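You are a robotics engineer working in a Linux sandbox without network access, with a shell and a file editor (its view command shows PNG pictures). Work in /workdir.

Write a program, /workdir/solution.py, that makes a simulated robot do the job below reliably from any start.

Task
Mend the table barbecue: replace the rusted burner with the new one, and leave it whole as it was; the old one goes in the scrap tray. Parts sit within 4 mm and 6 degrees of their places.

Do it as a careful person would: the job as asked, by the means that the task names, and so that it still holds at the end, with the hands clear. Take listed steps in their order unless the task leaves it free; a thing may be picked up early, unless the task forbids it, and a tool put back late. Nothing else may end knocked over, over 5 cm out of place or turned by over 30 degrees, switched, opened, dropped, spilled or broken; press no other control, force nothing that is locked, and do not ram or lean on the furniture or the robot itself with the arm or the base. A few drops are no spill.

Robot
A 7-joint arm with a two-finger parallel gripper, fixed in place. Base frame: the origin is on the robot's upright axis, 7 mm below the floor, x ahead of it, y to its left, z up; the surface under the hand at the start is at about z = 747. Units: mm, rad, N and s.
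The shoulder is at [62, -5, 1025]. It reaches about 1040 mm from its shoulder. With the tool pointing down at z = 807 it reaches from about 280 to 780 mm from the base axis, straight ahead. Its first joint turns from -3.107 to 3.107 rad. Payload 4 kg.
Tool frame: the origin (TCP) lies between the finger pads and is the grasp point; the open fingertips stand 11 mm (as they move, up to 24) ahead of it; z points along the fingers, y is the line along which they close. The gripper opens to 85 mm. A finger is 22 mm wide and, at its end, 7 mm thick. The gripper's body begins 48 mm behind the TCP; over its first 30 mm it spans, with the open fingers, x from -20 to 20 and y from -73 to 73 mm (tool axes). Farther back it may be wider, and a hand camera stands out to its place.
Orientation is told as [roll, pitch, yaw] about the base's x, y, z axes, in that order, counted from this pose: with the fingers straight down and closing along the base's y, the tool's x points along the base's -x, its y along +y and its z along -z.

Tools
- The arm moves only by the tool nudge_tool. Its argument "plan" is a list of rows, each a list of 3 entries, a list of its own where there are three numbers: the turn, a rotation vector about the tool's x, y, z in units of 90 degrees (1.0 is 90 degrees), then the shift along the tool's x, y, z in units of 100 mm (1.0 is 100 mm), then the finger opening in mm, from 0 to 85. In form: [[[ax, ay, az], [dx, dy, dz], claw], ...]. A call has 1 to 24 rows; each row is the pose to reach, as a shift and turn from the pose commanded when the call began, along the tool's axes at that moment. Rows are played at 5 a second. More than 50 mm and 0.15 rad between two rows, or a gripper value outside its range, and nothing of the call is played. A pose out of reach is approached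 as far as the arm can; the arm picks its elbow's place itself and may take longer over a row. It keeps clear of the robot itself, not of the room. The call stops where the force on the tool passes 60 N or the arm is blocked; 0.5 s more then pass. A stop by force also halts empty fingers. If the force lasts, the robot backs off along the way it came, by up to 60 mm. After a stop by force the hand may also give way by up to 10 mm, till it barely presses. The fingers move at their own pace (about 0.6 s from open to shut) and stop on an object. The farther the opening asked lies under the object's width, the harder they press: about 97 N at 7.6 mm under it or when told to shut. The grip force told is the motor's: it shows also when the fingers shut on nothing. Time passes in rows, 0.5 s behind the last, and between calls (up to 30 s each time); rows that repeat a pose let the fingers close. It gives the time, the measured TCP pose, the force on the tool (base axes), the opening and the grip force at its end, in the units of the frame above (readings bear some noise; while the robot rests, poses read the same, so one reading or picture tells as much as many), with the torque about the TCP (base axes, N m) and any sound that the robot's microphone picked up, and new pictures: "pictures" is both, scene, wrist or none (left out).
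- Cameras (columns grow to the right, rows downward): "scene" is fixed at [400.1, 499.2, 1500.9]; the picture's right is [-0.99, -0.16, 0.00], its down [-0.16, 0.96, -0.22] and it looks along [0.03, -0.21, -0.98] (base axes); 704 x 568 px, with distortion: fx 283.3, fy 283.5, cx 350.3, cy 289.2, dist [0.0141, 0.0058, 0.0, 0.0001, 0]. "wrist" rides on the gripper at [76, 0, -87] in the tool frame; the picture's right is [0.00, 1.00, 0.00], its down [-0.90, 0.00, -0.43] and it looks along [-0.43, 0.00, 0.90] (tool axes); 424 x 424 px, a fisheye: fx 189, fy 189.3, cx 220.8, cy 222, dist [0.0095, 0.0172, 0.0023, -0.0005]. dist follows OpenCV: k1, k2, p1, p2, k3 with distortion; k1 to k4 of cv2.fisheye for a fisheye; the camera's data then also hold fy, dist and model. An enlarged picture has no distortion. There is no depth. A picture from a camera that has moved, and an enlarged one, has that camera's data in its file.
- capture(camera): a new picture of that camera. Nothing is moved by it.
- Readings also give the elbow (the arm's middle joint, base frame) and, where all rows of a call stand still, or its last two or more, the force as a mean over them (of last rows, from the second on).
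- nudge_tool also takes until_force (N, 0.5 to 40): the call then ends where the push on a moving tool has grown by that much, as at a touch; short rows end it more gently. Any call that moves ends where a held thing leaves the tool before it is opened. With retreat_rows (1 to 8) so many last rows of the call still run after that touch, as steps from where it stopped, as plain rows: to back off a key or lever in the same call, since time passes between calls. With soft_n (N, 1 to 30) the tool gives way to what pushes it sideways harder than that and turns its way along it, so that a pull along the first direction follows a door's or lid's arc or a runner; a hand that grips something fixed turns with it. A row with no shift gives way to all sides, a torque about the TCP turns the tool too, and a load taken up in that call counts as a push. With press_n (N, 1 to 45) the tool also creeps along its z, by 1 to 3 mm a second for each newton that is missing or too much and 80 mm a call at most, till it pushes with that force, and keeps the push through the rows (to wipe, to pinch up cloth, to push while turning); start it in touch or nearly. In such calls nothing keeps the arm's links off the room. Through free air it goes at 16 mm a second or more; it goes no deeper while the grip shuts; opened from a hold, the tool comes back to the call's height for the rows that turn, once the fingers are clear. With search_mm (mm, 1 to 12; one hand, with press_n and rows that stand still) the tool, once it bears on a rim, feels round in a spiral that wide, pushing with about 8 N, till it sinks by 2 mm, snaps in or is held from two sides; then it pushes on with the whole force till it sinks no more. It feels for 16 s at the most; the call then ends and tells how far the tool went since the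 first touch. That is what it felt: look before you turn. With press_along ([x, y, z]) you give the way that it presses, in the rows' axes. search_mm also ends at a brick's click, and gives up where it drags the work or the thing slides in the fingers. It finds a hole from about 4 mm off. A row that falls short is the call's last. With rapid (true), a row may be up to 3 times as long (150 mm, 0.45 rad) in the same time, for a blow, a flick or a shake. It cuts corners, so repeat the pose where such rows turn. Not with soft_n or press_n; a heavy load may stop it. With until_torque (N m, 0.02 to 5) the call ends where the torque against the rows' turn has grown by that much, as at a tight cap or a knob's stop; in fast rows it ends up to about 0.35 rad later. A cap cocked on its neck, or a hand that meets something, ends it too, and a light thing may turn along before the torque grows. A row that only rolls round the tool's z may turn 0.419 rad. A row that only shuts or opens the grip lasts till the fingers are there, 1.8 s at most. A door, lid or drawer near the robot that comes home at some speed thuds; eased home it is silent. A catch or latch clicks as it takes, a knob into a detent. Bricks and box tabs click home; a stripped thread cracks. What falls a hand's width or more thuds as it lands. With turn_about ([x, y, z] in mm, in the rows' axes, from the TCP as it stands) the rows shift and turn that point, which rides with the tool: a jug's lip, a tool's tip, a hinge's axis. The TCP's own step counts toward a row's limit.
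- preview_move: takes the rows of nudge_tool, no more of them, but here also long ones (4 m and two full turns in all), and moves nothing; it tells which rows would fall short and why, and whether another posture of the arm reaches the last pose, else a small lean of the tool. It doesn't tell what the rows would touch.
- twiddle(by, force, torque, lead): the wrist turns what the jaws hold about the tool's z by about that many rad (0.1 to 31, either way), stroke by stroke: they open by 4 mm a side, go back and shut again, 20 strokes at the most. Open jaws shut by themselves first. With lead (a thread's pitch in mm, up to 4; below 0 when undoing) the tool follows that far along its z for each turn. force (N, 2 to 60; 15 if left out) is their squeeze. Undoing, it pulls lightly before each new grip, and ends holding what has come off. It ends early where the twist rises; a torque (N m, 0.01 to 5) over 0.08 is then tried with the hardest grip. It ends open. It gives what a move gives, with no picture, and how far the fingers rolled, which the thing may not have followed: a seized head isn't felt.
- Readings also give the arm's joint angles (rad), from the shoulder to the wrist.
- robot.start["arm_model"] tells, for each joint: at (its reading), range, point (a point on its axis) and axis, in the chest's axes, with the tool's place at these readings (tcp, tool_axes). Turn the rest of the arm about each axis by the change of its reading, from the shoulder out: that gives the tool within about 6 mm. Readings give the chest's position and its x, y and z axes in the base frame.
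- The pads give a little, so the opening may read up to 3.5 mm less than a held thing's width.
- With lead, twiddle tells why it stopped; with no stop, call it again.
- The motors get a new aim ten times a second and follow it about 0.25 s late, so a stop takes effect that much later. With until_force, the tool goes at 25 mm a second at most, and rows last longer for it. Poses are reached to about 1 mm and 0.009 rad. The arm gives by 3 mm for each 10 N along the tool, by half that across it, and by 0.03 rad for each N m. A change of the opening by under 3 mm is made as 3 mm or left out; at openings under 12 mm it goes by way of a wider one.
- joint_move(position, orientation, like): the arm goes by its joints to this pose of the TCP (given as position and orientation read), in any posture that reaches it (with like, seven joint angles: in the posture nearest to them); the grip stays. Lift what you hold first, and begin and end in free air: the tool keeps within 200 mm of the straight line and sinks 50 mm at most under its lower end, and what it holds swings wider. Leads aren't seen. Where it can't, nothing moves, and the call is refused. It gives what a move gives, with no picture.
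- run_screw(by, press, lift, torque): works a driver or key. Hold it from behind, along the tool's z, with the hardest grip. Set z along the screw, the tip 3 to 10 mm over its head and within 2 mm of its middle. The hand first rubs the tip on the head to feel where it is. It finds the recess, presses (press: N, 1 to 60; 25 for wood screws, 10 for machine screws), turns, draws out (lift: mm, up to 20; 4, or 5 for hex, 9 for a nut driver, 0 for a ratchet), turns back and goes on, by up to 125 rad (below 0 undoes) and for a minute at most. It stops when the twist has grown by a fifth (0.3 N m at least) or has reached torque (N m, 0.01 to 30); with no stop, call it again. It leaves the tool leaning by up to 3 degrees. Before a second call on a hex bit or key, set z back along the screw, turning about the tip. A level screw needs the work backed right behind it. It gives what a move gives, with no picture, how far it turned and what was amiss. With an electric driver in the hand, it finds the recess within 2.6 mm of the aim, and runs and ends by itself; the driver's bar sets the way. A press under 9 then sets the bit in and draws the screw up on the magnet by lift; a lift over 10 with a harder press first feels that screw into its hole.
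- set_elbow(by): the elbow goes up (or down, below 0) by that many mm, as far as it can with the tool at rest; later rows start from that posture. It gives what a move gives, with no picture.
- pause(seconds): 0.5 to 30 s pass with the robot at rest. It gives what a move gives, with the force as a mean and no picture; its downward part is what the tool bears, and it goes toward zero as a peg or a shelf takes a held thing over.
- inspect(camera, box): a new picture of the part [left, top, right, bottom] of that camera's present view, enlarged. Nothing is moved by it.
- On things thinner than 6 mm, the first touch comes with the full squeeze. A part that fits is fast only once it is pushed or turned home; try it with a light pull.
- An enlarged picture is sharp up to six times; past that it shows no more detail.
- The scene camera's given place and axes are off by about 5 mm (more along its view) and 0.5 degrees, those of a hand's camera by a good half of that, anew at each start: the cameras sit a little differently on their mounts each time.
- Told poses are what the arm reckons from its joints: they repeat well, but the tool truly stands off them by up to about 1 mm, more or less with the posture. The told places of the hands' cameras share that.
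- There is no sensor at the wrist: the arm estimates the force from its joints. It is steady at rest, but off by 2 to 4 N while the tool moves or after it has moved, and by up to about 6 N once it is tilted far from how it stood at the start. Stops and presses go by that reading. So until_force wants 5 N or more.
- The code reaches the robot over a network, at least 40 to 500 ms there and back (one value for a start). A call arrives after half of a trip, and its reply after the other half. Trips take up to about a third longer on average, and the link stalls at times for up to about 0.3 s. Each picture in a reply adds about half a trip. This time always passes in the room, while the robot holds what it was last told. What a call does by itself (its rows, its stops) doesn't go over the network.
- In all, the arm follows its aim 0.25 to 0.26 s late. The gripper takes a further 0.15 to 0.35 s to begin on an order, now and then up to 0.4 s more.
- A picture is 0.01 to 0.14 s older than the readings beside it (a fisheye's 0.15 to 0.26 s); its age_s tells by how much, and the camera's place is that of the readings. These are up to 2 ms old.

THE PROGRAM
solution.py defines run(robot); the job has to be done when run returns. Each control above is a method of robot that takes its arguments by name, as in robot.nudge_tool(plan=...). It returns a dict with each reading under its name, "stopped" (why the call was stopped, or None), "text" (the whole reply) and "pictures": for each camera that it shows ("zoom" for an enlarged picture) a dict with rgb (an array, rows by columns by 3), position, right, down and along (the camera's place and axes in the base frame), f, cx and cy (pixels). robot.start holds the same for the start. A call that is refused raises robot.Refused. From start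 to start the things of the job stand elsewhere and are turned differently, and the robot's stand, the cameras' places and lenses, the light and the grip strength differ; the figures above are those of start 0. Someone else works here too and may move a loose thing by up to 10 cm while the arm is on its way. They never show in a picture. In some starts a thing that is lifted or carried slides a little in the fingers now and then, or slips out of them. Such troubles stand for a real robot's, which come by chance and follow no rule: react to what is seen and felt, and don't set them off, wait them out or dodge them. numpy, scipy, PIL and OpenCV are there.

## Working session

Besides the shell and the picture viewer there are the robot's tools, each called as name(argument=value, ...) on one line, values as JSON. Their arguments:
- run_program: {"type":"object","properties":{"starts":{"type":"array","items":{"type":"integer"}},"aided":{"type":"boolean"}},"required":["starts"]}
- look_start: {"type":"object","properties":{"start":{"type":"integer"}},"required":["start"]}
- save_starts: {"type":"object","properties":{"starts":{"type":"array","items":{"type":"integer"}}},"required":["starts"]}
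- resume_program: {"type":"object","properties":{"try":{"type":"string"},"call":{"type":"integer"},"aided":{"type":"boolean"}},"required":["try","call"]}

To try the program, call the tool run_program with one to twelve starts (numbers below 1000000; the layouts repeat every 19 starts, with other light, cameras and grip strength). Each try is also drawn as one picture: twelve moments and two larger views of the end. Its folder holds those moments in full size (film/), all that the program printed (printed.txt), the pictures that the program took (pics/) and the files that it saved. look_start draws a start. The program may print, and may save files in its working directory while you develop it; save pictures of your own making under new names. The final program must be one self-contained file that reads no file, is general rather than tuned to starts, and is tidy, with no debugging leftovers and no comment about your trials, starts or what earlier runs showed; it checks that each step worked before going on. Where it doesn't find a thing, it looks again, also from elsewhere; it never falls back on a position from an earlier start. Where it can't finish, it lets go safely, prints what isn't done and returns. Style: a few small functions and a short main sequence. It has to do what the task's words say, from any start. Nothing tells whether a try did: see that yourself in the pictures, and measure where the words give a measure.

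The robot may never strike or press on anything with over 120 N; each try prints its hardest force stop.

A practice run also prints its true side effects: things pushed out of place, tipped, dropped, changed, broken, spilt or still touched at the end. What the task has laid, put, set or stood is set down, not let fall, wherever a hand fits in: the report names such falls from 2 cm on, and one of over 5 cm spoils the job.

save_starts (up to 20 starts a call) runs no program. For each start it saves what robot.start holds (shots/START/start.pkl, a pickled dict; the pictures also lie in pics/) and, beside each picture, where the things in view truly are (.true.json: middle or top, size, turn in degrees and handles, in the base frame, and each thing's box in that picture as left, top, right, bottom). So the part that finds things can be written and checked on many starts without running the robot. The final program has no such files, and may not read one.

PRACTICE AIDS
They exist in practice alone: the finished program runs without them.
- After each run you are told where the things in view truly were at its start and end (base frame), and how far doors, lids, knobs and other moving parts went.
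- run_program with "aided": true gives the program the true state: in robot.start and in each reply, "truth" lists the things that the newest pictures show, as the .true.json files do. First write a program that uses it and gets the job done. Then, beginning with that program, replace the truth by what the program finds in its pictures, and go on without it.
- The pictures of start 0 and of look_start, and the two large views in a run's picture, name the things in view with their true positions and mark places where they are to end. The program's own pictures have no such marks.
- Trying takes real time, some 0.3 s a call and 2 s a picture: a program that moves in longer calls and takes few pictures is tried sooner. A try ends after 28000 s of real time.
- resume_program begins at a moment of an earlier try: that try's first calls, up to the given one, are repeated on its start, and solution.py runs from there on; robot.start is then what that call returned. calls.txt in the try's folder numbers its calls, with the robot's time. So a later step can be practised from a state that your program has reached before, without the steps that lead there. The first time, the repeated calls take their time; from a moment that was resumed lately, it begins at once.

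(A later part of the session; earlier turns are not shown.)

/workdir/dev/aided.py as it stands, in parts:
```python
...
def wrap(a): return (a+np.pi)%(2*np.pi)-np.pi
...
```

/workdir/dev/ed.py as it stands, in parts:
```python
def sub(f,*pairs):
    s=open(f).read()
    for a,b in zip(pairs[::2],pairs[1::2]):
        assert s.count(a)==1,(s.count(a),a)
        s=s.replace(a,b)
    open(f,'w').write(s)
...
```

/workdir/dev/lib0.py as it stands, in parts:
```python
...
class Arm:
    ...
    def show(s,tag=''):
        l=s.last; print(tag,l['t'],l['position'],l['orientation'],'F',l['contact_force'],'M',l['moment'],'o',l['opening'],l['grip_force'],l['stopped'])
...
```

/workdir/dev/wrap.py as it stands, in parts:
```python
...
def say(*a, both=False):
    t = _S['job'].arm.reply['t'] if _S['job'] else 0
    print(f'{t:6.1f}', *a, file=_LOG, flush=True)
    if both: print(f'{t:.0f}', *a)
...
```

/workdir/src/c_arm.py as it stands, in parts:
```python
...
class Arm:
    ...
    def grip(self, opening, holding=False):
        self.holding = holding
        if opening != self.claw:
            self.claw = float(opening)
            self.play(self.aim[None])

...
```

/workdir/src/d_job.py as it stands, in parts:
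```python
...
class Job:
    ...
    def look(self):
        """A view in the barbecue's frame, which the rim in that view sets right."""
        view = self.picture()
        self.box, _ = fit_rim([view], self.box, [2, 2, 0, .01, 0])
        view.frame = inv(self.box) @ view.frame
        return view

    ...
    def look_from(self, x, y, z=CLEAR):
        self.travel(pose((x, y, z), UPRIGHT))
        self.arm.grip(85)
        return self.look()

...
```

```bash
cd /workdir && cat dev/wrap.py dev/ed.py dev/lg.sh dev/build.py; sed -n 1,60p dev/Q.py
```

```text
# ======== dev wrapper
import pickle, time, traceback
np.set_printoptions(linewidth=200, suppress=True, precision=1)
_GT = __GT__
_LOG = open('log.txt', 'w'); _REC = []; _S = dict(job=None, truth=None, G=None, step='')
def say(*a, both=False):
    t = _S['job'].arm.reply['t'] if _S['job'] else 0
    print(f'{t:6.1f}', *a, file=_LOG, flush=True)
    if both: print(f'{t:.0f}', *a)
def six(A):
    A = rigid(A); return np.r_[A[:3, 3], np.degrees(Rotation.from_matrix(A[:3, :3]).as_rotvec())].round(1)
_NAMES = {id(v): k for k, v in list(globals().items()) if isinstance(v, Shape)}
_TRUE = {'GRID': ('wire grate', (0, 0, -4.2)), 'ROOF': ('flame tent', (0, 0, 11)), 'RUST': ('rusted burner', (0, 0, 0)), 'STEEL': ('burner', (0, 0, 0)),
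         'PEG': ('burner pin', (0, -9, 0)), 'KNOB': ('burner pin', (0, -9, 0)), 'BOWL': ('scrap tray', (0, 0, 17.5))}
def _truth(name):
    G = _S['G']; out = []
    for t in _S['truth'] or []:
        if t['name'] == name and G is not None:
            c = point(inv(G), *t['centre'])
            if norm(c - [-90, -9 * (name == 'burner'), {'wire grate': -15.6, 'flame tent': -35}.get(name, -68)]) > 6 and not (name == 'burner pin' and norm(c - [-90, 96, -63]) < 6):
                out.append((c, round(float(np.degrees(wrap(np.radians(t['yaw']) - np.arctan2(G[1, 0], G[0, 0])))), 1), t['tilt']))
    return out
_locate = locate
def locate(shape, views, guess, spread, tries=1500, fine=1.4, penalty=lambda poses: 0):
    t0 = time.process_time(); at, q = _locate(shape, views, guess, spread, tries, fine, penalty); n = _NAMES[id(shape)]; x = ''
    if n in _TRUE:
        ts = _truth(_TRUE[n][0]); c = point(at, *_TRUE[n][1])
        if ts: t = min(ts, key=lambda t: norm(t[0] - c)); x = f'ERR {(c - t[0]).round(1)} true yaw {t[1]} tilt {t[2]}'
    _REC.append(dict(kind='locate', shape=n, views=[getattr(v, 'index', None) for v in views], frames=[v.frame for v in views], guess=guess, spread=spread, at=at, score=q, step=_S['step'], true=_truth(_TRUE[n][0]) if n in _TRUE else None))
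    say('   ', n, [getattr(v, 'index', None) for v in views], tries, f'{q:.2f}', six(at), x, f'{time.process_time() - t0:.1f}s')
    return at, q
_picture = Job.picture
def picture(self):
    r = self.robot.capture(camera='wrist'); c = r['pictures']['wrist']; _S['truth'] = r.get('truth')
    v = View(c, self.white, self.mount, self.arm.reply['opening'], self.arm.at); v.index = sum(x['kind'] == 'pic' for x in _REC)
    _REC.append(dict(kind='pic', tag=_S['step'], truth=r.get('truth'), hand=self.arm.at, opening=v.opening, white=self.white, mount=self.mount, box=self.box, G=_S['G'], held=self.held if self.part else None, cam={k: c[k] for k in c if k != 'rgb'}, png=cv2.imencode('.png', c['rgb'])[1]))
    return v
Job.picture = picture
def enlarge(self, view, at):
    middle = np.ravel(view.project(point(at)[None])); r = self.robot.inspect(camera='wrist', box=np.int32(np.r_[middle - 35, middle + 35]).tolist()); c = r['pictures']['zoom']
    v = View(c, self.white); v.frame = view.frame @ inv(View(view.picture).frame) @ v.frame; v.index = sum(x['kind'] == 'pic' for x in _REC)
    _REC.append(dict(kind='pic', tag=_S['step'], truth=_S['truth'], hand=self.arm.at, opening=None, white=self.white, mount=self.mount, box=self.box, G=_S['G'], held=self.held, cam={k: c[k] for k in c if k != 'rgb'}, png=cv2.imencode('.png', c['rgb'])[1]))
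    return v
Job.enlarge = enlarge
def _traced(cls, name, show):
    f = getattr(cls, name)
    def g(self, *a, **k):
        r = f(self, *a, **k); show(self, r, *a, **k); return r
    setattr(cls, name, g)
def _play(self, r, way=None, **k):
    j = _S['job']; l = self.reply; R = rigid(j.box)[:3, :3]; st = l['stopped'] or ''
    extra = [x for x in l['text'].split('\n') if x.split(':')[0] not in ('t', 'position', 'orientation', 'contact_force', 'moment', 'opening', 'grip_force', 'joint angles', 'elbow', 'chest position', 'chest axes', 'mean force', "joints allow a turn about the tool's z of") and 'changed by as much' not in x and x.strip()]
    say('  >', six(j.hand @ inv(pose(axes=UPRIGHT))), 'F', (R.T @ l['contact_force']).round(0), 'M', (R.T @ l['moment']).round(1), 'o', l['opening'], 'STOP' if st else '', *[f'{a}={b}' for a, b in k.items() if a in ('until_force', 'press_n')], ' '.join(extra)[:150],
        ('SHORT ' + str(l['joint angles'])) if way is not None and not st and distance(way[-1], self.at) > 4 and 'press_n' not in k else '')
    if st and 'changed by as much' not in st: say('STOP', st[:60], both=True)
_traced(Arm, 'play', _play)
_traced(Arm, 'swing', lambda s, r, g: (_play(s, r), say('  swing', np.round(s.reply['joint angles'], 2).tolist(), 'like', posture(g).round(2).tolist())))
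def _cal(j, r, views):
    if _S['G'] is not None: say('CAL', six(inv(_S['G']) @ j.box), f"{100 * (j.size / norm(_S['G'][:3, 0]) - 1):.2f}%", 'mount', six(j.mount))
_traced(Job, 'calibrate', _cal)
_traced(Job, 'release', lambda j, r: say('released'))
_attempt = Job.attempt
def attempt(self, step, *a):
    _S['job'] = self; _S['step'] = name = step.__name__ + (' ' + a[0].name if a else ''); n = [0]
    if self.robot.start.get('truth') and _S['G'] is None:
        c = np.mean([t['centre'] for t in self.robot.start['truth'] if t['name'] == 'wire grate'], 0); _S['G'] = min((np.array(g) for g in _GT), key=lambda g: norm(g[:2, 3] - c[:2]))
        say('gt off', (point(inv(_S['G']), *c) - [0, 0, -15.6]).round(1))
    def traced(*a):
        n[0] += 1; say('STEP', name, n[0])
        try: return step(*a)
        except Mishap as m: say('MISHAP', name, ':', m, both=True); raise
    r = _attempt(self, traced, *a)
    if n[0] > (2 if name.startswith(('fit ', 'scrap')) else 1): say(name, 'x', n[0], both=True)
    return r
Job.attempt = attempt
_run = run
def run(robot):
    try:
        _run(robot)
        j = _S['job']
        if _S['G'] is not None:
            j.arm.move(within_reach(rigid(j.box @ pose((160, -30, 170), UPRIGHT)))); j.picture()
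            say('END', *[f"{n.split()[-1]}{t[0].round(0).astype(int)}{t[1]:.0f}/{t[2]}" for n in ('wire grate', 'flame tent', 'burner', 'burner pin', 'rusted burner', 'scrap tray') for t in _truth(n)], both=True)
    finally: pickle.dump(_REC, open('rec.pkl', 'wb'))
def sub(f,*pairs):
    s=open(f).read()
    for a,b in zip(pairs[::2],pairs[1::2]):
        assert s.count(a)==1,(s.count(a),a)
        s=s.replace(a,b)
    open(f,'w').write(s)
def fn(f,name,new):
    import re
    s=open(f).read()
    m=re.search(r'^( *)def '+name+r'\(.*?\n(?=\n+(\1(def|@|#|class) ?|\S)|\Z)',s,re.S|re.M); assert m,name
    open(f,'w').write(s[:m.start()]+new.lstrip('\n')+s[m.end():])
A,B,C,D=[f'/workdir/src/{f}.py' for f in ('a_base','b_vision','c_arm','d_job')]
#!/bin/bash
# lg.sh RUN t0 t1 [pattern to keep]
awk -v a=$2 -v b=$3 '$1+0>=a && $1+0<=b' /workdir/runs/$1/log.txt | grep -E "${4:-.}" | sed -E 's/ +/ /g; s/\[ /[/g; s/ \]/]/g; s/\.( |\])/\1/g; s/-0( |\])/0\1/g; s/until_force=/u/; s/true yaw/y/' | cut -c1-${5:-170}
import sys,pickle,numpy as np
s=''.join(open(f'/workdir/src/{f}.py').read() for f in ('a_base','b_vision','c_arm','d_job'))
if len(sys.argv)>1:
    GT=[(G@np.diag([1.0017]*3+[1])).round(5).tolist() for G in pickle.load(open('/workdir/dev/gt.pkl','rb')).values()]
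    s+=open('/workdir/dev/wrap.py').read().replace('__GT__',repr(GT))
open('/workdir/solution.py','w').write(s); compile(s,'s','exec'); print(len(s.split('\n')),'lines')
import sys,time,pickle,json,glob,os; sys.path.insert(0,'/workdir/dev')
for f in ('a_base','b_vision','c_arm','d_job'): exec(open(f'/workdir/src/{f}.py').read())
from rec import mont
np.set_printoptions(linewidth=200,suppress=True,precision=2)
_L={}
def rec(run):
    if run not in _L:
        R=pickle.load(open(f'/workdir/runs/{run}/rec.pkl','rb')); P=[r for r in R if r['kind']=='pic']
        for r in P: r['cam']['rgb']=cv2.imdecode(r['png'],1)
        _L[run]=(P,[r for r in R if r['kind']=='locate'])
    return _L[run]
def view(run,i):
    P,L=rec(run); r=P[i]; v=View(r['cam'],r['white'],r['mount'],r['opening'],r['hand'])
    fr=[l['frames'][l['views'].index(i)] for l in L if i in l['views']]
    v.frame=fr[0] if fr else inv(r['box'])@v.frame; v.index=i; return v
def locs(run,shape=None): return [l for l in rec(run)[1] if shape in (None,l['shape'])]
def six(A):
    A=rigid(A); return np.r_[A[:3,3],np.degrees(Rotation.from_matrix(A[:3,:3]).as_rotvec())].round(1)
def draw(part,view,T,col=(0,255,0),im=None,k=1):
    im=cv2.resize(np.uint8(np.clip(view.rgb,0,255)),None,fx=k,fy=k,interpolation=cv2.INTER_CUBIC) if im is None else im
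    if T is None: return im
    p=part.probes; P=p[:,:3]@T[:3,:3].T+T[:3,3]; D=p[:,3:6]@T[:3,:3].T; n=np.cross(P-view.frame[:3,3],D); n/=norm(n,axis=1)[:,None]; P=P+n*p[:,6:7]*norm(T[:3,0])
    for u,v,w in zip(*view.project(P),p[:,7]): cv2.circle(im,(int(((u+.5)*k-.5)*16),int(((v+.5)*k-.5)*16)),14,col if w>0 else (255,0,255),-1,cv2.LINE_AA,4)
    return im
def crop(im,v,T,k,half):
    u,w=v.project(point(T)[None]); u=int(np.clip(u[0]*k,half,im.shape[1]-half)); w=int(np.clip(w[0]*k,half,im.shape[0]-half)); return im[w-half:w+half,u-half:u+half]
if __name__=='__main__':
    # Q.py "run:i,j run:k" cols zoom [crop half]
    ims=[];Ls=[]; k=float(sys.argv[3])
    for item in sys.argv[1].split():
        run,ids=item.split(':')
        for i in map(int,ids.split(',')):
            v=view(run,i); ls=[l for l in locs(run) if i in l['views']]; l=max(ls,key=lambda l:l['score']) if ls else None
            im=draw(globals()[l['shape']] if l else None,v,l['at'] if l else None,k=k)
            if len(sys.argv)>4 and l: im=crop(im,v,l['at'],k,int(sys.argv[4]))
            ims.append(im); Ls.append(f'{run} {i}')
    mont(ims,Ls,int(sys.argv[2]),1)
```

```bash
cd /workdir && bash dev/lg.sh 024_start2 75 135 | cut -c1-220
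```

```text
 75.2 > [159 -70.7 93.3 -0.3 0 0] F [-1 0 -2] M [-0.1 -0.1 0] o 37.1 
 76.8 > [159.1 -70.6 93.4 -0.3 -0.1 0] F [-1 0 -2] M [-0.1 -0.1 0] o 85.1 
 78.5 > [88.4 -70.1 94 0.3 -0.2 -0.4] F [0 0 -1] M [0 0.1 0] o 85.1 
 78.5 ROOF [10, 11] 3000 0.43 [89.9 0.1 -46.4 -0.4 0.4 0.1] ERR [0.2 0 0.1] y -0.1 tilt 0 0.3s
 80.9 > [89.1 -70.2 94 0.3 -0.1 -0.4] F [0 0 -1] M [0 0.1 -0.1] o 64.3 
 82.3 > [90.4 0.7 61.4 -0.5 0.4 0.2] F [0 0 -1] M [-0.1 0.1 0] o 64.3 
 85.6 > [90.2 0.2 -5.5 -0.4 0.4 0.2] F [0 0 -2] M [-0.1 0.1 0.1] o 64.3 u10 
 87.6 > [90.3 -0.1 -23.4 -0.3 0.4 0.2] F [1 1 -1] M [-0.2 0.2 0] o 64.3 u6 
 89.6 > [90.3 0.1 -23.2 -0.2 0.4 0.2] F [1 2 3] M [-0.7 0 0.1] o 52.8 
 89.6 ROOF [12] 1500 0.26 [90 0.9 -48.6 0.4 0.3 -0.1] ERR [-0.5 0 -2.1] y -0.1 tilt 0 0.1s
 91.8 > [90.5 -0.4 -7.3 -0.9 0.1 0.2] F [0 0 -2] M [-0.2 0 -0.1] o 52.8 u16 
 93.4 MISHAP take_off flame tent : the part slipped out
 96.7 > [89.9 -0.3 16 -0.8 0.1 0.2] F [0 1 -2] M [-0.2 0 -0.1] o 63.7 
 96.7 STEP take_off flame tent 2
 99.2 > [89.6 0.1 62.9 -0.7 0.2 0.3] F [-1 0 0] M [0 -0.1 0] o 63.7 u15 
 100.7 > [164.2 -68.3 93.8 0 0 0.2] F [0 1 -1] M [-0.1 0 -0.1] o 63.7 
 102.2 > [163.8 -68 93.7 -0.1 -0.1 0.2] F [0 1 -1] M [-0.1 0 -0.1] o 85.1 
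 103.8 > [93.3 -66.8 93 0 -0.1 0.1] F [2 1 -1] M [-0.3 0.3 0] o 85.1 
 103.8 ROOF [13, 14] 3000 0.43 [89.2 -0.3 -46.6 -0.6 0.3 0.4] ERR [0.3 0.4 -0.1] y -0.1 tilt 0 0.3s
 106.2 > [93.7 -67.2 93.2 0 0.1 0] F [2 1 -1] M [-0.3 0.4 0] o 63.2 
 107.6 > [89.9 1 62.2 -0.7 0.2 0.2] F [0 0 0] M [-0.1 0.1 -0.1] o 63.2 
 110.9 > [89.7 0.5 -6 -0.7 0.1 0.2] F [0 0 -2] M [0 0 0] o 63.2 u10 
 112.9 > [89.5 0.2 -24.4 -0.3 0.4 0.1] F [-1 1 0] M [-0.2 0 0] o 63.2 u6 
 115.0 > [89.6 0 -23.5 -0.2 0.4 0.1] F [0 1 1] M [-0.4 -0.1 0] o 52.8 
 115.0 ROOF [15] 1500 0.25 [89.6 -0.2 -49 0.8 0.4 0] ERR [-0.9 0.3 -2.5] y -0.1 tilt 0 0.1s
 117.2 > [89.9 0.3 -6.4 -0.7 0.1 0.1] F [-1 1 -3] M [-0.2 -0.1 0] o 52.8 u16 
 119.3 > [90.2 0.9 20.9 -1.1 0.1 0.2] F [0 0 -2] M [-0.2 0 0] o 52.8 u16 
 121.3 MISHAP take_off flame tent : the part slipped out
 124.5 > [90.7 0.9 50.5 -1 0.2 0.2] F [0 0 -1] M [0 0.2 0] o 63.7 
 124.5 STEP take_off flame tent 3
 125.7 > [90.4 1.2 62.4 -0.9 0.2 0.2] F [1 1 -2] M [-0.1 0.2 0] o 63.7 u15 
 127.2 > [165.3 -65.2 94 0 0.2 0.1] F [0 1 -1] M [-0.2 0 0] o 63.7 
 128.6 > [165 -65.3 93.5 -0.1 0.1 0.1] F [0 1 0] M [-0.2 0.1 0] o 85.1 
 130.3 > [95.2 -65.2 92.9 -0.2 -0.1 0.2] F [1 1 -1] M [-0.2 0.3 -0.1] o 85.1 
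 130.3 ROOF [16, 17] 3000 0.42 [88.8 0.6 -46.5 -0.5 0.4 -0.1] ERR [-0.2 -0.2 0] y -0.1 tilt 0 0.3s
 132.6 > [95.2 -65.4 93.8 -0.1 0.1 0.1] F [1 1 -1] M [-0.1 0.3 -0.1] o 63.2 
 134.0 > [89.8 1 61.8 -0.5 0.4 -0.3] F [0 1 -1] M [-0.2 -0.1 -0.1] o 63.2 
```

```bash
cd /workdir && ls runs/024_start2 && grep -n "left the tool" -r runs/02[2-4]*/calls.txt | cut -c1-250 | head -20; sed -n 50,70p runs/024_start2/calls.txt | cut -c1-200; for r in runs/02[2-4]*; do echo $r; grep -h MISHAP $r/log.txt | cut -c1-100; done
```

```text
calls.txt
film
film.png
log.txt
pics
printed.txt
rec.pkl
solution.py
50 89.9 s capture
51 91.8 s nudge_tool
52 93.4 s nudge_tool
53 95.2 s pause
54 96.7 s nudge_tool
55 99.2 s nudge_tool
56 100.7 s nudge_tool
57 102.2 s nudge_tool
58 102.5 s capture
59 103.8 s nudge_tool
60 104.2 s capture
61 106.2 s nudge_tool
62 107.6 s nudge_tool
63 110.9 s nudge_tool
64 112.9 s nudge_tool
65 115.0 s nudge_tool
66 115.3 s capture
67 117.2 s nudge_tool
68 119.3 s nudge_tool
69 121.3 s nudge_tool
70 123.1 s pause
runs/022_start0
  91.3 MISHAP take_off flame tent : the part slipped out
 260.1 MISHAP fit new burner : there is no room to grip the new burner
 263.7 MISHAP fit new burner : there is no room to grip the new burner
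 267.3 MISHAP fit new burner : there is no room to grip the new burner
 271.0 MISHAP fit new burner : there is no room to grip the new burner
 274.5 MISHAP fit new burner : there is no room to grip the new burner
 278.1 MISHAP fit new burner : there is no room to grip the new burner
 281.7 MISHAP fit new burner : there is no room to grip the new burner
 285.3 MISHAP fit new burner : there is no room to grip the new burner
runs/022_start2
 267.1 MISHAP fit new burner : the fingers missed the new burner
 342.2 MISHAP fit new burner : the new burner needs a new grip
 453.2 MISHAP fit_pin : the fingers missed the pin
 521.2 MISHAP fit_pin : the pin needs a new grip
 563.8 MISHAP fit_pin : the fingers missed the pin
 634.4 MISHAP fit_pin : the part slipped out
 644.0 MISHAP fit_pin : there is no room to grip the pin
 648.3 MISHAP fit_pin : there is no room to grip the pin
runs/023_start0
 118.1 MISHAP draw_pin : the part slipped out
 133.7 MISHAP draw_pin : the part slipped out
 149.0 MISHAP draw_pin : the fingers missed the pin
 166.2 MISHAP draw_pin : there is no room to grip the pin
 305.7 MISHAP fit new burner : the fingers missed the new burner
 330.2 MISHAP fit new burner : something is in the way to the new burner
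 493.0 MISHAP fit_pin : the pin does not go into its hole
 534.8 MISHAP fit_pin : the fingers missed the pin
 556.5 MISHAP fit_pin : there is no room to grip the pin
 561.6 MISHAP fit_pin : there is no room to grip the pin
 567.5 MISHAP fit_pin : there is no room to grip the pin
 572.6 MISHAP fit_pin : there is no room to grip the pin
 577.8 MISHAP fit_pin : there is no room to grip the pin
 583.7 MISHAP fit_pin : there is no room to grip the pin
runs/023_start1
 122.6 MISHAP draw_pin : the part slipped out
 157.7 MISHAP draw_pin : the fingers missed the pin
 300.2 MISHAP fit new burner : the new burner has moved
 416.7 MISHAP fit_pin : the part slipped out
 425.9 MISHAP fit_pin : there is no room to grip the pin
 430.4 MISHAP fit_pin : there is no room to grip the pin
 434.6 MISHAP fit_pin : there is no room to grip the pin
 438.8 MISHAP fit_pin : there is no room to grip the pin
 442.9 MISHAP fit_pin : there is no room to grip the pin
 447.0 MISHAP fit_pin : there is no room to grip the pin
 451.3 MISHAP fit_pin : there is no room to grip the pin
runs/023_start2
 135.5 MISHAP draw_pin : the part slipped out
 171.2 MISHAP draw_pin : the way up is blocked
 358.8 MISHAP fit new burner : the new burner needs a new grip
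 554.3 MISHAP fit_pin : the pin does not go into its hole
 604.1 MISHAP fit_pin : the part slipped out
runs/023_start5
 265.0 MISHAP fit_pin : the fingers missed the pin
 306.1 MISHAP fit_pin : the fingers missed the pin
 346.8 MISHAP fit_pin : the fingers missed the pin
 455.9 MISHAP fit_pin : the pin does not go into its hole
 563.5 MISHAP fit_pin : the pin does not go into its hole
 607.2 MISHAP fit_pin : the part slipped out
 643.7 MISHAP fit_pin : the pin is not to be seen
 666.7 MISHAP fit_pin : the pin is not to be seen
runs/024_start0
 147.7 MISHAP draw_pin : the part slipped out
 259.6 MISHAP scrap : the rusted burner is not in the hand as it should be
 302.4 MISHAP scrap : the rusted burner is not in the hand as it should be
 338.8 MISHAP scrap : the rusted burner is not in the hand as it should be
 381.0 MISHAP scrap : the rusted burner is not in the hand as it should be
 422.9 MISHAP scrap : the rusted burner is not to be seen
 460.9 MISHAP scrap : the rusted burner is not to be seen
 498.2 MISHAP scrap : the rusted burner is not to be seen
 535.8 MISHAP scrap : the rusted burner is not to be seen
runs/024_start1
 181.7 MISHAP scrap : the rusted burner is not in the hand as it should be
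 214.8 MISHAP scrap : the rusted burner is not in the hand as it should be
 256.8 MISHAP scrap : the fingers missed the rusted burner
 310.7 MISHAP scrap : the fingers missed the rusted burner
 363.9 MISHAP scrap : the fingers missed the rusted burner
 417.2 MISHAP scrap : the fingers missed the rusted burner
 470.4 MISHAP scrap : the fingers missed the rusted burner
 524.0 MISHAP scrap : the fingers missed the rusted burner
runs/024_start2
  93.4 MISHAP take_off flame tent : the part slipped out
 121.3 MISHAP take_off flame tent : the part slipped out
 221.2 MISHAP draw_pin : the part slipped out
 339.4 MISHAP scrap : the rusted burner is not in the hand as it should be
 382.6 MISHAP scrap : the rusted burner is not in the hand as it should be
 424.5 MISHAP scrap : the rusted burner is not in the hand as it should be
 466.5 MISHAP scrap : the rusted burner is not in the hand as it should be
 508.3 MISHAP scrap : the rusted burner is not in the hand as it should be
 550.5 MISHAP scrap : the rusted burner is not in the hand as it should be
 592.2 MISHAP scrap : the rusted burner is not in the hand as it should be
 634.0 MISHAP scrap : the rusted burner is not in the hand as it should be
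runs/024_start5
 178.8 MISHAP scrap : the rusted burner is not in the hand as it should be
 211.7 MISHAP scrap : the rusted burner is not in the hand as it should be
 245.5 MISHAP scrap : the rusted burner is not to be seen
 280.9 MISHAP scrap : the rusted burner is not to be seen
 316.4 MISHAP scrap : the rusted burner is not to be seen
 350.5 MISHAP scrap : the rusted burner is not to be seen
 384.2 MISHAP scrap : the rusted burner is not to be seen
 420.1 MISHAP scrap : the rusted burner is not to be seen
```

```bash
cd /workdir && bash dev/lg.sh 024_start0 128 152 | cut -c1-200; echo; bash dev/lg.sh 024_start2 200 225 | cut -c1-200
```

```text
 131.8 > [87.9 76.3 -12.1 44.9 -0.1 0.1] F [0 0 -3] M [0.3 0.1 -0.1] o 12.9 press_n=12 heard: pop 
 136.1 > [88.2 75.5 84.5 44.9 -0.1 0] F [0 0 -3] M [0.3 0 -0.2] o 12.9 u15 
 142.0 > [-200.2 -45.7 84.8 29.9 -51.3 140.2] F [0 1 -2] M [0.3 0.1 -0.1] o 12.9 
 144.5 > [-296 -86.6 84.7 -10.8 62.1 -149.2] F [-1 -1 -2] M [0.3 0.1 -0.1] o 12.9 
 147.7 MISHAP draw_pin : the part slipped out
 151.0 > [-296.1 -81 29.2 -10.9 62.1 -149.2] F [-1 0 -2] M [0.3 0 -0.1] o 22.1 
 151.0 STEP draw_pin 2

 200.2 > [90.2 76 -19.5 45.1 -0.1 -0.4] F [0 0 -3] M [-0.1 0 0.1] o 12.8 press_n=12 heard: pop 
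 205.4 > [90.7 75.7 38.6 45.1 0.1 -0.4] F [-1 -1 -4] M [0.3 -0.1 0.1] o 12.8 press_n=12 
 208.0 > [90.2 75.9 85 45.1 0.1 -0.4] F [0 0 -2] M [0.1 0.1 0.1] o 12.8 u15 
 213.6 > [-200 -45.7 83.5 29.5 -51.3 139.9] F [1 0 -4] M [0.2 0.2 0.2] o 12.8 
 216.0 > [-296.5 -85.4 85 -11 62.1 -149.2] F [0 0 -4] M [0.2 0.1 0.2] o 12.8 
 221.2 MISHAP draw_pin : the part slipped out
 224.4 > [-296.2 -85.4 -24.9 -11 62 -149.1] F [0 -1 -2] M [0.1 0 0.1] o 22.7 
 224.4 STEP draw_pin 2
```

```bash
cd /workdir/dev && python3 - <<'E'
from ed import *
sub(D,"""        self.arm.grip(85)
        return self.look()""","""        if self.part is None:
            self.arm.grip(85)
        return self.look()""")
sub('/workdir/dev/wrap.py',"""        r = f(self, *a, **k); show(self, r, *a, **k); return r""","""        try: r = f(self, *a, **k)
        except Mishap:
            if name == 'play': show(self, None, *a, **k)
            raise
        show(self, r, *a, **k); return r""",
"    if st and 'changed by as much' not in st: say('STOP', st[:60], both=True)","    if st and 'changed by as much' not in st: say('STOP', st[:60], both='left the tool' not in st)")
E
cd .. && python3 dev/build.py dev
```

```text
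1041 lines
```

run_program(starts=[0,2,1,5], aided=true)

```text
start 0: the program ran to its end; ended at 756 s after 339 calls; force stops 0; side effects: none; picture: runs/025_start0/film.png
truly, at the start (base frame, mm): burner middle [190.0, 583.0, 802.0], turned -45.0 degrees; burner middle [415.0, 409.0, 756.0], turned -42.0 degrees; flame tent middle [196.0, 589.0, 833.0], turned -45.0 degrees; flame tent middle [312.0, 473.0, 833.0], turned -45.0 degrees; wire grate middle [196.0, 589.0, 851.0], turned -45.0 degrees; wire grate middle [312.0, 473.0, 851.0], turned -45.0 degrees; scrap top [517.0, 252.0, 751.0], turned -33.0 degrees; scrap tray middle [517.0, 252.0, 764.0], turned -33.0 degrees; second barbecue dial middle [209.0, 370.0, 803.0], turned to 0.0 degrees (shut 0.0, open 90.0); table barbecue middle [250.0, 527.0, 806.0], turned -45.0 degrees
truly, at the end (base frame, mm): burner middle [307.0, 467.0, 802.0], turned -45.0 degrees; flame tent middle [196.0, 589.0, 833.0], turned -45.0 degrees; flame tent middle [197.0, 589.0, 879.0], turned -20.0 degrees; wire grate middle [196.0, 589.0, 851.0], turned -45.0 degrees; wire grate middle [198.0, 588.0, 863.0], turned -45.0 degrees; burner pin middle [-32.0, 760.0, 753.0], turned 166.0 degrees; rusted burner middle [516.0, 253.0, 760.0], turned -33.0 degrees; scrap top [517.0, 252.0, 751.0], turned -33.0 degrees; second barbecue dial middle [209.0, 370.0, 803.0], turned to 0.0 degrees (shut 0.0, open 90.0); table barbecue middle [250.0, 527.0, 806.0], turned -45.0 degrees; first barbecue dial middle [93.0, 486.0, 803.0], turned to 0.0 degrees (shut 0.0, open 90.0); scrap tray middle [517.0, 252.0, 764.0], turned -33.0 degrees; leaflet middle [689.0, 586.0, 876.0], turned -46.0 degrees
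truly, parts that move: second barbecue dial turns from 0 (shut) to 90 (open) degrees: 0 at the start, 0 to 0 on the way, 0 at the end; first barbecue dial turns from 0 (shut) to 90 (open) degrees: 0 at the start, 0 to 0 on the way, 0 at the end
260 MISHAP fit new burner : the new burner needs a new grip
321 fit new burner x 3
416 MISHAP fit_pin : the part slipped out
460 MISHAP fit_pin : the fingers missed the pin
510 MISHAP fit_pin : the fingers missed the pin
556 MISHAP fit_pin : the fingers missed the pin
602 MISHAP fit_pin : the fingers missed the pin
648 MISHAP fit_pin : the fingers missed the pin
694 MISHAP fit_pin : the fingers missed the pin
740 MISHAP fit_pin : the fingers missed the pin
743 fit_pin x 8
Stopped, as the fingers missed the pin. Not done: pin the burner; put the flame tent back; put the grate back
755 END grate[-87   1  -2]0/0 tent[-89   1  15]25/0 burner[ 90  -8 -69]0/0 pin[-397  -44 -122]-149/90 burner[ 416  -12 -115]12/0 tray[ 418  -12 -110]12/0

start 2: the program ran to its end; ended at 715 s after 333 calls; force stops 0; side effects: none; picture: runs/025_start2/film.png
truly, at the start (base frame, mm): burner middle [317.0, 450.0, 745.0], turned 137.0 degrees; flame tent middle [60.0, 625.0, 823.0], turned -42.0 degrees; flame tent middle [185.0, 513.0, 823.0], turned -42.0 degrees; wire grate middle [60.0, 625.0, 842.0], turned -42.0 degrees; wire grate middle [185.0, 513.0, 842.0], turned -42.0 degrees; scrap top [395.0, 317.0, 740.0], turned -52.0 degrees; second barbecue dial middle [86.0, 403.0, 793.0], turned to 0.0 degrees (shut 0.0, open 90.0); table barbecue middle [119.0, 565.0, 796.0], turned -42.0 degrees; first barbecue dial middle [-39.0, 515.0, 793.0], turned to 0.0 degrees (shut 0.0, open 90.0); scrap tray middle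 [395.0, 317.0, 753.0], turned -52.0 degrees
truly, at the end (base frame, mm): burner middle [180.0, 507.0, 792.0], turned -42.0 degrees; flame tent middle [60.0, 625.0, 823.0], turned -42.0 degrees; flame tent middle [184.0, 512.0, 823.0], turned -41.0 degrees; wire grate middle [60.0, 625.0, 842.0], turned -42.0 degrees; wire grate middle [186.0, 513.0, 842.0], turned -41.0 degrees; burner pin middle [246.0, 581.0, 798.0], turned -14.0 degrees; rusted burner middle [395.0, 317.0, 749.0], turned -51.0 degrees; scrap top [395.0, 317.0, 740.0], turned -52.0 degrees; table barbecue middle [119.0, 565.0, 796.0], turned -42.0 degrees; scrap tray middle [395.0, 317.0, 753.0], turned -52.0 degrees; leaflet middle [572.0, 605.0, 876.0], turned -45.0 degrees
truly, parts that move: second barbecue dial turns from 0 (shut) to 90 (open) degrees: 0 at the start, 0 to 0 on the way, 0 at the end; first barbecue dial turns from 0 (shut) to 90 (open) degrees: 0 at the start, 0 to 0 on the way, 0 at the end
294 MISHAP fit new burner : the new burner needs a new grip
390 fit new burner x 3
497 MISHAP fit_pin : the pin does not go into its hole
618 fit_pin x 2
714 END grate[ 91   1 -15]1/0 tent[ 90  -1 -36]1/0 burner[ 90  -8 -69]-0/0 pin[ 90  98 -62]28/0 burner[ 397   -6 -115]-9/0 tray[ 397   -6 -110]-10/0

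start 1: the program ran to its end; ended at 344 s after 207 calls; force stops 0; side effects: none; picture: runs/025_start1/film.png
truly, at the start (base frame, mm): burner middle [206.0, 633.0, 805.0], turned -46.0 degrees; burner middle [477.0, 389.0, 754.0], turned -49.0 degrees; flame tent middle [212.0, 639.0, 838.0], turned -46.0 degrees; flame tent middle [338.0, 511.0, 838.0], turned -46.0 degrees; wire grate middle [212.0, 639.0, 858.0], turned -46.0 degrees; wire grate middle [338.0, 511.0, 858.0], turned -46.0 degrees; scrap top [554.0, 273.0, 748.0], turned -41.0 degrees; second barbecue dial middle [225.0, 400.0, 806.0], turned to 0.0 degrees (shut 0.0, open 90.0); scrap tray middle [554.0, 273.0, 763.0], turned -41.0 degrees; table barbecue middle [271.0, 570.0, 809.0], turned -46.0 degrees; first barbecue dial middle [99.0, 528.0, 806.0], turned to 0.0 degrees (shut 0.0, open 90.0)
truly, at the end (base frame, mm): burner middle [332.0, 504.0, 805.0], turned -46.0 degrees; flame tent middle [212.0, 639.0, 838.0], turned -46.0 degrees; flame tent middle [213.0, 639.0, 888.0], turned -20.0 degrees; wire grate middle [212.0, 639.0, 858.0], turned -46.0 degrees; wire grate middle [214.0, 639.0, 871.0], turned -46.0 degrees; rusted burner middle [556.0, 273.0, 758.0], turned -41.0 degrees; scrap top [554.0, 273.0, 748.0], turned -41.0 degrees; table barbecue middle [271.0, 570.0, 809.0], turned -46.0 degrees; first barbecue dial middle [99.0, 528.0, 806.0], turned to 0.0 degrees (shut 0.0, open 90.0); scrap tray middle [554.0, 273.0, 763.0], turned -41.0 degrees; leaflet middle [746.0, 555.0, 887.0], turned -44.0 degrees
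truly, parts that move: second barbecue dial turns from 0 (shut) to 90 (open) degrees: 0 at the start, 0 to 0 on the way, 0 at the end; first barbecue dial turns from 0 (shut) to 90 (open) degrees: 0 at the start, 0 to 0 on the way, 0 at the end
289 MISHAP fit_pin : the part slipped out
308 MISHAP fit_pin : there is no room to grip the pin
313 MISHAP fit_pin : there is no room to grip the pin
317 MISHAP fit_pin : there is no room to grip the pin
322 MISHAP fit_pin : there is no room to grip the pin
326 MISHAP fit_pin : there is no room to grip the pin
330 MISHAP fit_pin : there is no room to grip the pin
334 MISHAP fit_pin : there is no room to grip the pin
337 fit_pin x 8
Stopped, as there is no room to grip the pin. Not done: pin the burner; put the flame tent back; put the grate back
344 END grate[-89   1  -2]-0/0 tent[-89   1  15]26/0 burner[ 90  -9 -68]-0/0 burner[ 412  -11 -115]4/0 tray[ 411  -12 -110]4/0

start 5: the program ran to its end; ended at 616 s after 300 calls; force stops 0; side effects: none; picture: runs/025_start5/film.png
truly, at the start (base frame, mm): burner middle [365.0, 325.0, 759.0], turned -56.0 degrees; flame tent middle [163.0, 611.0, 843.0], turned -52.0 degrees; flame tent middle [274.0, 472.0, 843.0], turned -52.0 degrees; wire grate middle [163.0, 611.0, 862.0], turned -52.0 degrees; wire grate middle [274.0, 472.0, 862.0], turned -52.0 degrees; scrap top [495.0, 244.0, 754.0], turned -42.0 degrees; first barbecue dial middle [40.0, 514.0, 811.0], turned to 0.0 degrees (shut 0.0, open 90.0); second barbecue dial middle [151.0, 375.0, 811.0], turned to 0.0 degrees (shut 0.0, open 90.0)
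truly, at the end (base frame, mm): burner middle [267.0, 465.0, 810.0], turned -52.0 degrees; flame tent middle [163.0, 611.0, 843.0], turned -52.0 degrees; flame tent middle [164.0, 611.0, 893.0], turned -27.0 degrees; wire grate middle [163.0, 611.0, 862.0], turned -52.0 degrees; wire grate middle [163.0, 612.0, 875.0], turned -52.0 degrees; burner pin middle [-16.0, 742.0, 757.0], turned 147.0 degrees; rusted burner middle [478.0, 226.0, 763.0], turned -43.0 degrees; scrap top [495.0, 244.0, 754.0], turned -42.0 degrees; table barbecue middle [214.0, 538.0, 814.0], turned -52.0 degrees; scrap tray middle [495.0, 244.0, 768.0], turned -42.0 degrees; leaflet middle [678.0, 498.0, 888.0], turned -58.0 degrees
truly, parts that move: first barbecue dial turns from 0 (shut) to 90 (open) degrees: 0 at the start, 0 to 0 on the way, 0 at the end; second barbecue dial turns from 0 (shut) to 90 (open) degrees: 0 at the start, 0 to 0 on the way, 0 at the end
80 MISHAP take_off flame tent : the part slipped out
107 take_off flame tent x 2
291 MISHAP fit_pin : the fingers missed the pin
335 MISHAP fit_pin : the fingers missed the pin
379 MISHAP fit_pin : the fingers missed the pin
424 MISHAP fit_pin : the fingers missed the pin
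467 MISHAP fit_pin : the fingers missed the pin
510 MISHAP fit_pin : the fingers missed the pin
556 MISHAP fit_pin : the fingers missed the pin
601 MISHAP fit_pin : the fingers missed the pin
603 fit_pin x 8
Stopped, as the fingers missed the pin. Not done: pin the burner; put the flame tent back; put the grate back
616 END grate[-90   0  -3]-0/0 tent[-89   0  15]25/0 burner[ 91 -10 -68]-0/0 burner[ 412    7 -116]9/0 tray[ 408   32 -111]10/0
```

```bash
cd /workdir && bash dev/lg.sh 025_start0 321 462 . 200 | grep -v "swing\|u15" | tail -48
```

```text
 347.6 > [-291.5 -97.3 -88.5 -11.2 61.6 -148.4] F [0 0 -1] M [0.2 0.1 0] o 21.6 u10 
 349.5 > [-295.5 -85.4 -101.3 -11.1 61.6 -148.6] F [0 0 -1] M [0.3 0.1 0] o 21.6 u6 
 351.1 > [-296 -86.2 -101.9 -11.1 61.6 -148.6] F [-1 0 -2] M [0.3 0 -0.1] o 12.9 
 364.7 > [-6.3 35.9 85.6 42.9 -15.7 47.6] F [-2 0 -2] M [0.1 -0.2 -0.3] o 12.9 
 367.1 > [89.8 75.1 84.1 45 -0.2 -0.1] F [-2 0 -3] M [0.3 -0.2 -0.2] o 12.9 
 371.7 > [89.7 75.6 -7.3 45 -0.3 0] F [-2 -1 0] M [0.2 0 -0.3] o 12.9 u8 
 371.7 KNOB [42] 1500 0.69 [89.3 97.1 -23.9 98.9 -0.2 0.2] ERR [0 2.6 2.3] y 10.1 tilt 0 0.0s
 373.7 > [98 76.7 -4 35.9 0.5 -0.2] F [-1 0 -3] M [0.3 -0.1 -0.1] o 12.9 
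 376.6 > [98.1 77.4 -14.5 35.9 0.2 -0.2] F [-1 0 -1] M [0.2 0 -0.1] o 12.9 STOP u5 
 377.8 > [90 76.9 -10.6 36.4 -0.1 -0.1] F [1 2 -2] M [0.2 0.2 -0.1] o 12.9 
 379.8 > [89.4 76.5 -14.5 36.3 -0.1 -0.1] F [0 0 -2] M [0.2 -0.1 -0.2] o 12.9 STOP u5 
 380.8 > [90.1 78.9 -10.7 35.9 0 0.3] F [-1 -1 -4] M [0.4 -0.1 -0.1] o 12.9 
 382.5 > [90.3 79.2 -14.5 35.8 0 0.3] F [0 0 0] M [0.1 0 0] o 12.9 STOP u5 
 383.5 > [90.2 75.4 -10.9 36.5 0 -0.1] F [-1 0 -2] M [0.2 -0.1 -0.2] o 12.9 
 385.5 > [89.4 74.8 -14.5 36.5 0 -0.2] F [-1 -1 -1] M [0.2 0 -0.2] o 12.9 STOP u5 
 386.6 > [91.9 77.3 -11.6 35.7 0 0.4] F [-2 -1 -2] M [0.3 -0.1 -0.2] o 12.9 
 388.5 > [92 77.7 -14.5 35.8 0 0.3] F [0 0 -1] M [0.1 0 0] o 12.9 STOP u5 
 389.6 > [88.3 76.4 -11.4 36.5 -0.1 -0.3] F [-1 0 -4] M [0.5 0 -0.2] o 12.9 
 391.7 > [87.8 76.3 -14.6 36.4 0 -0.2] F [-1 0 0] M [0 0 0] o 12.9 STOP u5 
 392.8 > [90.7 80.6 -10.5 35.9 0.2 0.2] F [-2 0 -2] M [0.1 -0.2 -0.2] o 12.9 
 394.9 > [90.3 80.3 -14.8 36.1 0 0.2] F [-1 1 -1] M [0.1 0 0] o 12.9 STOP u5 
 396.1 > [89.9 74.4 -10.7 36.1 0 0.2] F [-1 0 -3] M [0.1 0 -0.1] o 12.9 
 398.0 > [89.8 74.3 -14.7 36.1 0 0.2] F [0 1 0] M [-0.1 0 -0.1] o 12.9 STOP u5 
 407.9 > [-199.3 -47 84.7 33.4 -55.7 137.8] F [-2 1 -2] M [0.2 0 -0.2] o 12.9 
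 410.3 > [-295.3 -88.5 85 -13.1 73.6 -144.5] F [0 0 -3] M [0.5 0.2 0] o 12.9 
 416.2 > [-296.1 -88.4 -44.5 -12.9 73.5 -144.5] F [-1 1 -2] M [0.2 0.1 -0.1] o 3.6 STOP u8 stopped in row 13: the held thing left the tool; the commanded pose is now the measured one 
 416.2 STOP stopped in row 13: the held thing left the tool; the command
 416.2 MISHAP fit_pin : the part slipped out
 419.4 > [-296 -88.4 -44.5 -13 73.4 -144.6] F [-1 1 -2] M [0.2 0.1 -0.1] o 21.6 
 419.4 STEP fit_pin 2
 425.2 > [-295.1 -89.1 130.4 -13 73.5 -144.6] F [-1 1 -2] M [0.4 0 -0.1] o 21.6 
 432.4 > [-326.9 -169.2 131.2 0 0.2 0] F [-1 2 -1] M [-0.2 -0.2 0] o 21.6 
 433.5 > [-347.1 -154.9 61.1 -0.1 0 0.1] F [-1 -1 -1] M [0.3 -0.2 0] o 21.6 
 435.3 > [-347 -155 60.6 -0.1 0.1 0.1] F [-1 0 -1] M [0.2 -0.1 0] o 85.1 
 436.9 > [-309.5 -134 62.1 -0.1 0.2 0] F [-2 0 0] M [0 -0.2 0.1] o 85.1 
 436.9 PEG [44, 45] 3000 0.50 [-309.9 -47.1 -116.8 0.1 -0.2 -160.6] ERR [-2.4 -0.5 5.5] y -160.9 tilt 90 0.2s
 436.9 PEG [44, 45] 20000 0.49 [-310.3 -47 -120.1 0 0.1 -161.9] ERR [-2.6 -0.4 2.2] y -160.9 tilt 90 0.2s
 436.9 PEG [44, 45] 30000 0.49 [-309.4 -47 -120.1 0 0 -160.2] ERR [-1.9 -0.5 2.2] y -160.9 tilt 90 0.2s
 436.9 PEG [44, 45] 20000 0.52 [-310.7 -47 -111.8 0.7 -3.9 -161.7] ERR [-2.9 -0.4 10.1] y -160.9 tilt 90 0.2s
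 436.9 PEG [44, 45] 1500 0.49 [-310.8 -47 -121.6 0 0 -163] ERR [-2.9 -0.3 0.7] y -160.9 tilt 90 0.1s
 440.1 > [-309.3 -134.7 61.8 0.3 -0.2 0] F [-1 0 0] M [0 -0.2 0.1] o 21.6 
 441.3 > [-308.9 -134.9 129.8 0.3 -0.2 0] F [-2 0 -2] M [0.1 -0.3 0] o 21.6 
 449.1 > [-302.1 -74.8 129.9 -9.5 62.8 -151.7] F [-1 0 -2] M [0.2 0 -0.1] o 21.6 
 450.3 > [-302.6 -75.3 62.3 -9.5 63 -151.7] F [0 1 -3] M [0.3 0.2 0.1] o 21.6 
 456.6 > [-301.7 -75.5 -88.5 -9.4 62.8 -151.2] F [-1 1 -2] M [0.2 0 0] o 21.6 u10 
 458.5 > [-305.3 -62.5 -101 -9.3 62.8 -151.3] F [0 -1 -3] M [0.5 0 0.1] o 21.6 u6 
 459.9 > [-305.4 -62.8 -100.9 -9.3 62.8 -151.3] F [0 -1 -3] M [0.5 0 0.1] o 3.1 
 459.9 MISHAP fit_pin : the fingers missed the pin
```

```bash
cd /workdir && bash dev/lg.sh 025_start1 255 309 . 200 | grep -v "swing\|u15" | tail -28; echo;  bash dev/lg.sh 025_start5 260 292 . 200 | grep -v "swing\|u15"
```

```text
 269.0 > [-291.8 -97.2 130.1 -10.5 62.2 -149.9] F [0 1 1] M [-0.1 0 0.1] o 24.1 
 270.0 > [-292 -97.6 61.3 -10.6 61.9 -149.6] F [1 0 1] M [-0.1 0.1 0.3] o 24.1 
 276.7 > [-291 -96.6 -90 -10.6 61.8 -149.6] F [1 0 1] M [0.1 0.2 0.1] o 24.1 u10 
 278.4 > [-295 -84.1 -102 -10.6 61.8 -149.6] F [0 -1 1] M [0.1 0.1 0.1] o 24.1 u6 
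 279.8 > [-295 -84.4 -101.9 -10.6 61.8 -149.6] F [0 -1 2] M [0.2 0.1 0.1] o 14.1 
 289.1 > [-262.7 -71.3 84.9 -18.8 65.3 -164.6] F [1 0 1] M [-0.1 0.1 0.2] o 4.4 STOP heard: thud stopped in row 3: the held thing left the tool; the commanded pose is now the measured one 
 289.1 STOP stopped in row 3: the held thing left the tool; the commande
 289.1 MISHAP fit_pin : the part slipped out
 291.8 > [-262.7 -71.3 85.1 -18.7 65.3 -164.5] F [1 0 1] M [-0.1 0.1 0.2] o 24.4 
 291.8 STEP fit_pin 2
 292.8 > [-262.5 -71.4 129.6 -18.7 65.2 -164.7] F [1 1 0] M [0 0.2 0.3] o 24.4 
 300.2 > [-265 -186.7 130 0.2 -0.2 -0.1] F [1 0 -1] M [0 0.3 0.1] o 24.4 
 301.5 > [-284.8 -173.3 61.9 -0.2 0 -0.1] F [0 -1 1] M [0.2 0.3 0.1] o 24.4 
 303.1 > [-284.8 -173.3 61.9 -0.2 0 -0.1] F [1 -1 1] M [0.2 0.3 0.1] o 85.1 
 304.2 > [-258.8 -143.5 62.2 -0.3 0.1 0] F [0 0 1] M [0 0 0] o 85.1 
 304.2 PEG [36, 37] 3000 0.03 [-219.7 -35.3 -121.8 0.1 0 -98.9] ERR [-3.5 -127.5 0.6] y -133.5 tilt 90 0.2s
 304.2 PEG [36, 37] 20000 0.09 [-185.4 -25.8 -121.4 0 0 177.5] ERR [40.2 -110.3 1] y -133.5 tilt 90 0.2s
 304.2 PEG [36, 37] 30000 0.36 [-220 85.5 -119.5 0.5 -0.2 50] ERR [12 -13.8 2.9] y -133.5 tilt 90 0.2s
 304.2 PEG [36, 37] 20000 0.12 [-185.7 -29.3 -103.7 -0.1 0.1 179.2] ERR [39.6 -113.8 18.7] y -133.5 tilt 90 0.2s
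 304.2 PEG [36, 37] 1500 0.36 [-218.8 86.3 -121.6 0 0 50] ERR [13.2 -13 0.8] y -133.5 tilt 90 0.1s
 306.6 > [-180.6 -63.6 61.7 -0.4 0.2 0.1] F [0 0 0] M [0 0.2 0.1] o 85.1 
 307.8 > [-151.2 -28.7 61.5 0.1 0.4 0] F [-1 0 0] M [-0.1 0.2 0.2] o 85.1 
 307.8 PEG [38, 39] 3000 0.48 [-219.5 86.9 -118.6 1.2 0.5 47] ERR [12.2 -12.7 3.7] y -133.5 tilt 90 0.2s
 307.8 PEG [38, 39] 20000 0.48 [-219.9 87.4 -120.3 0.3 0.1 46.8] ERR [11.7 -12.3 2.1] y -133.5 tilt 90 0.2s
 307.8 PEG [38, 39] 30000 0.50 [-220 87.6 -120.5 0 0.4 -133.6] ERR [-1.4 0.3 2] y -133.5 tilt 90 0.2s
 307.8 PEG [38, 39] 20000 0.50 [-219.1 86.5 -116.2 8.6 3.6 45.6] ERR [12.4 -13.2 4.8] y -133.5 tilt 90 0.2s
 307.8 PEG [38, 39] 1500 0.47 [-220.3 87.9 -121.6 0 0 46.9] ERR [11.4 -11.8 0.8] y -133.5 tilt 90 0.1s
 307.8 MISHAP fit_pin : there is no room to grip the pin

 260.7 > [152.4 -72.6 71.5 0.2 0.2 0.3] F [0 0 1] M [-0.1 0 0.1] o 24.5 
 262.3 > [152.2 -71.8 71.3 0.1 0.2 0.4] F [0 0 2] M [-0.1 0 0.1] o 85.2 
 263.3 > [82 -72.4 72.2 0.2 -0.3 0] F [0 0 0] M [0 -0.1 0.1] o 85.2 
 263.3 STEEL [35, 36] 3000 0.27 [90.7 -8.5 -69.1 -0.6 -0.1 0] ERR [-0.2 1.2 -0.8] y -0.4 tilt 0 0.3s
 263.3 STEEL [35, 36] 20000 0.27 [90.8 -8.6 -68.9 -0.5 -0.1 -0.1] ERR [-0.2 1.1 -0.6] y -0.4 tilt 0 0.6s
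 263.3 STEEL [35, 36] 30000 0.27 [90.8 -8.6 -68.9 -0.5 -0.1 -0.1] ERR [-0.2 1.1 -0.6] y -0.4 tilt 0 0.8s
 263.3 STEEL [35, 36] 20000 0.28 [91 -8.5 -65 -3.1 -0.1 0.1] ERR [0.1 1.2 3.3] y -0.4 tilt 0 0.6s
 263.3 STEP fit_pin 1
 268.5 > [-271.4 -176.2 61.7 0.2 -0.2 -0.2] F [-2 0 1] M [0 -0.2 0] o 85.2 
 269.5 > [-260.4 -149.2 63.1 -0.2 0.1 0.1] F [0 1 -1] M [-0.3 0 0.1] o 84.8 
 269.5 PEG [37, 38] 3000 0.47 [-298.8 -70.6 -114.4 -0.1 0.2 -162.7] ERR [3.7 -2.4 7.3] y -161.4 tilt 90 0.2s
 269.5 PEG [37, 38] 20000 0.47 [-298.9 -70.7 -117.1 -0.1 0.3 -162.9] ERR [3.5 -2.5 4.7] y -161.4 tilt 90 0.2s
 269.5 PEG [37, 38] 30000 0.47 [-299 -70.7 -117 0 0.3 -163] ERR [3.5 -2.5 4.8] y -161.4 tilt 90 0.2s
 269.5 PEG [37, 38] 20000 0.51 [-297.1 -70.8 -99.8 -0.2 0.8 -162.6] ERR [5.3 -2.6 22] y -161.4 tilt 90 0.2s
 271.9 > [-260.3 -149.4 63 -0.2 0.1 0.2] F [-1 1 -1] M [-0.2 0 0.1] o 23.1 
 273.1 > [-237.7 -161.3 129.1 -0.2 0.1 0.2] F [0 -1 1] M [0 0.1 0] o 23.1 
 281.3 > [-288.9 -97.4 129.8 -9.5 63.1 -151] F [2 -2 0] M [0.3 0.3 0] o 23.1 
 282.3 > [-288.6 -97.3 62.8 -9.5 63.9 -150.8] F [1 -3 0] M [0.5 0.1 -0.2] o 23.1 
 288.0 > [-289.2 -97.4 -69.1 -10.2 63.8 -150.8] F [1 -3 0] M [0.3 0.3 -0.1] o 23.1 u10 
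 289.8 > [-292.7 -84.9 -80.7 -10.1 63.8 -150.9] F [1 -3 0] M [0.3 0.1 0] o 23.1 u6 
 290.9 > [-292.8 -84.8 -80.8 -10.1 63.8 -150.9] F [1 -3 0] M [0.3 0.1 0] o 4.8 
 290.9 MISHAP fit_pin : the fingers missed the pin
```

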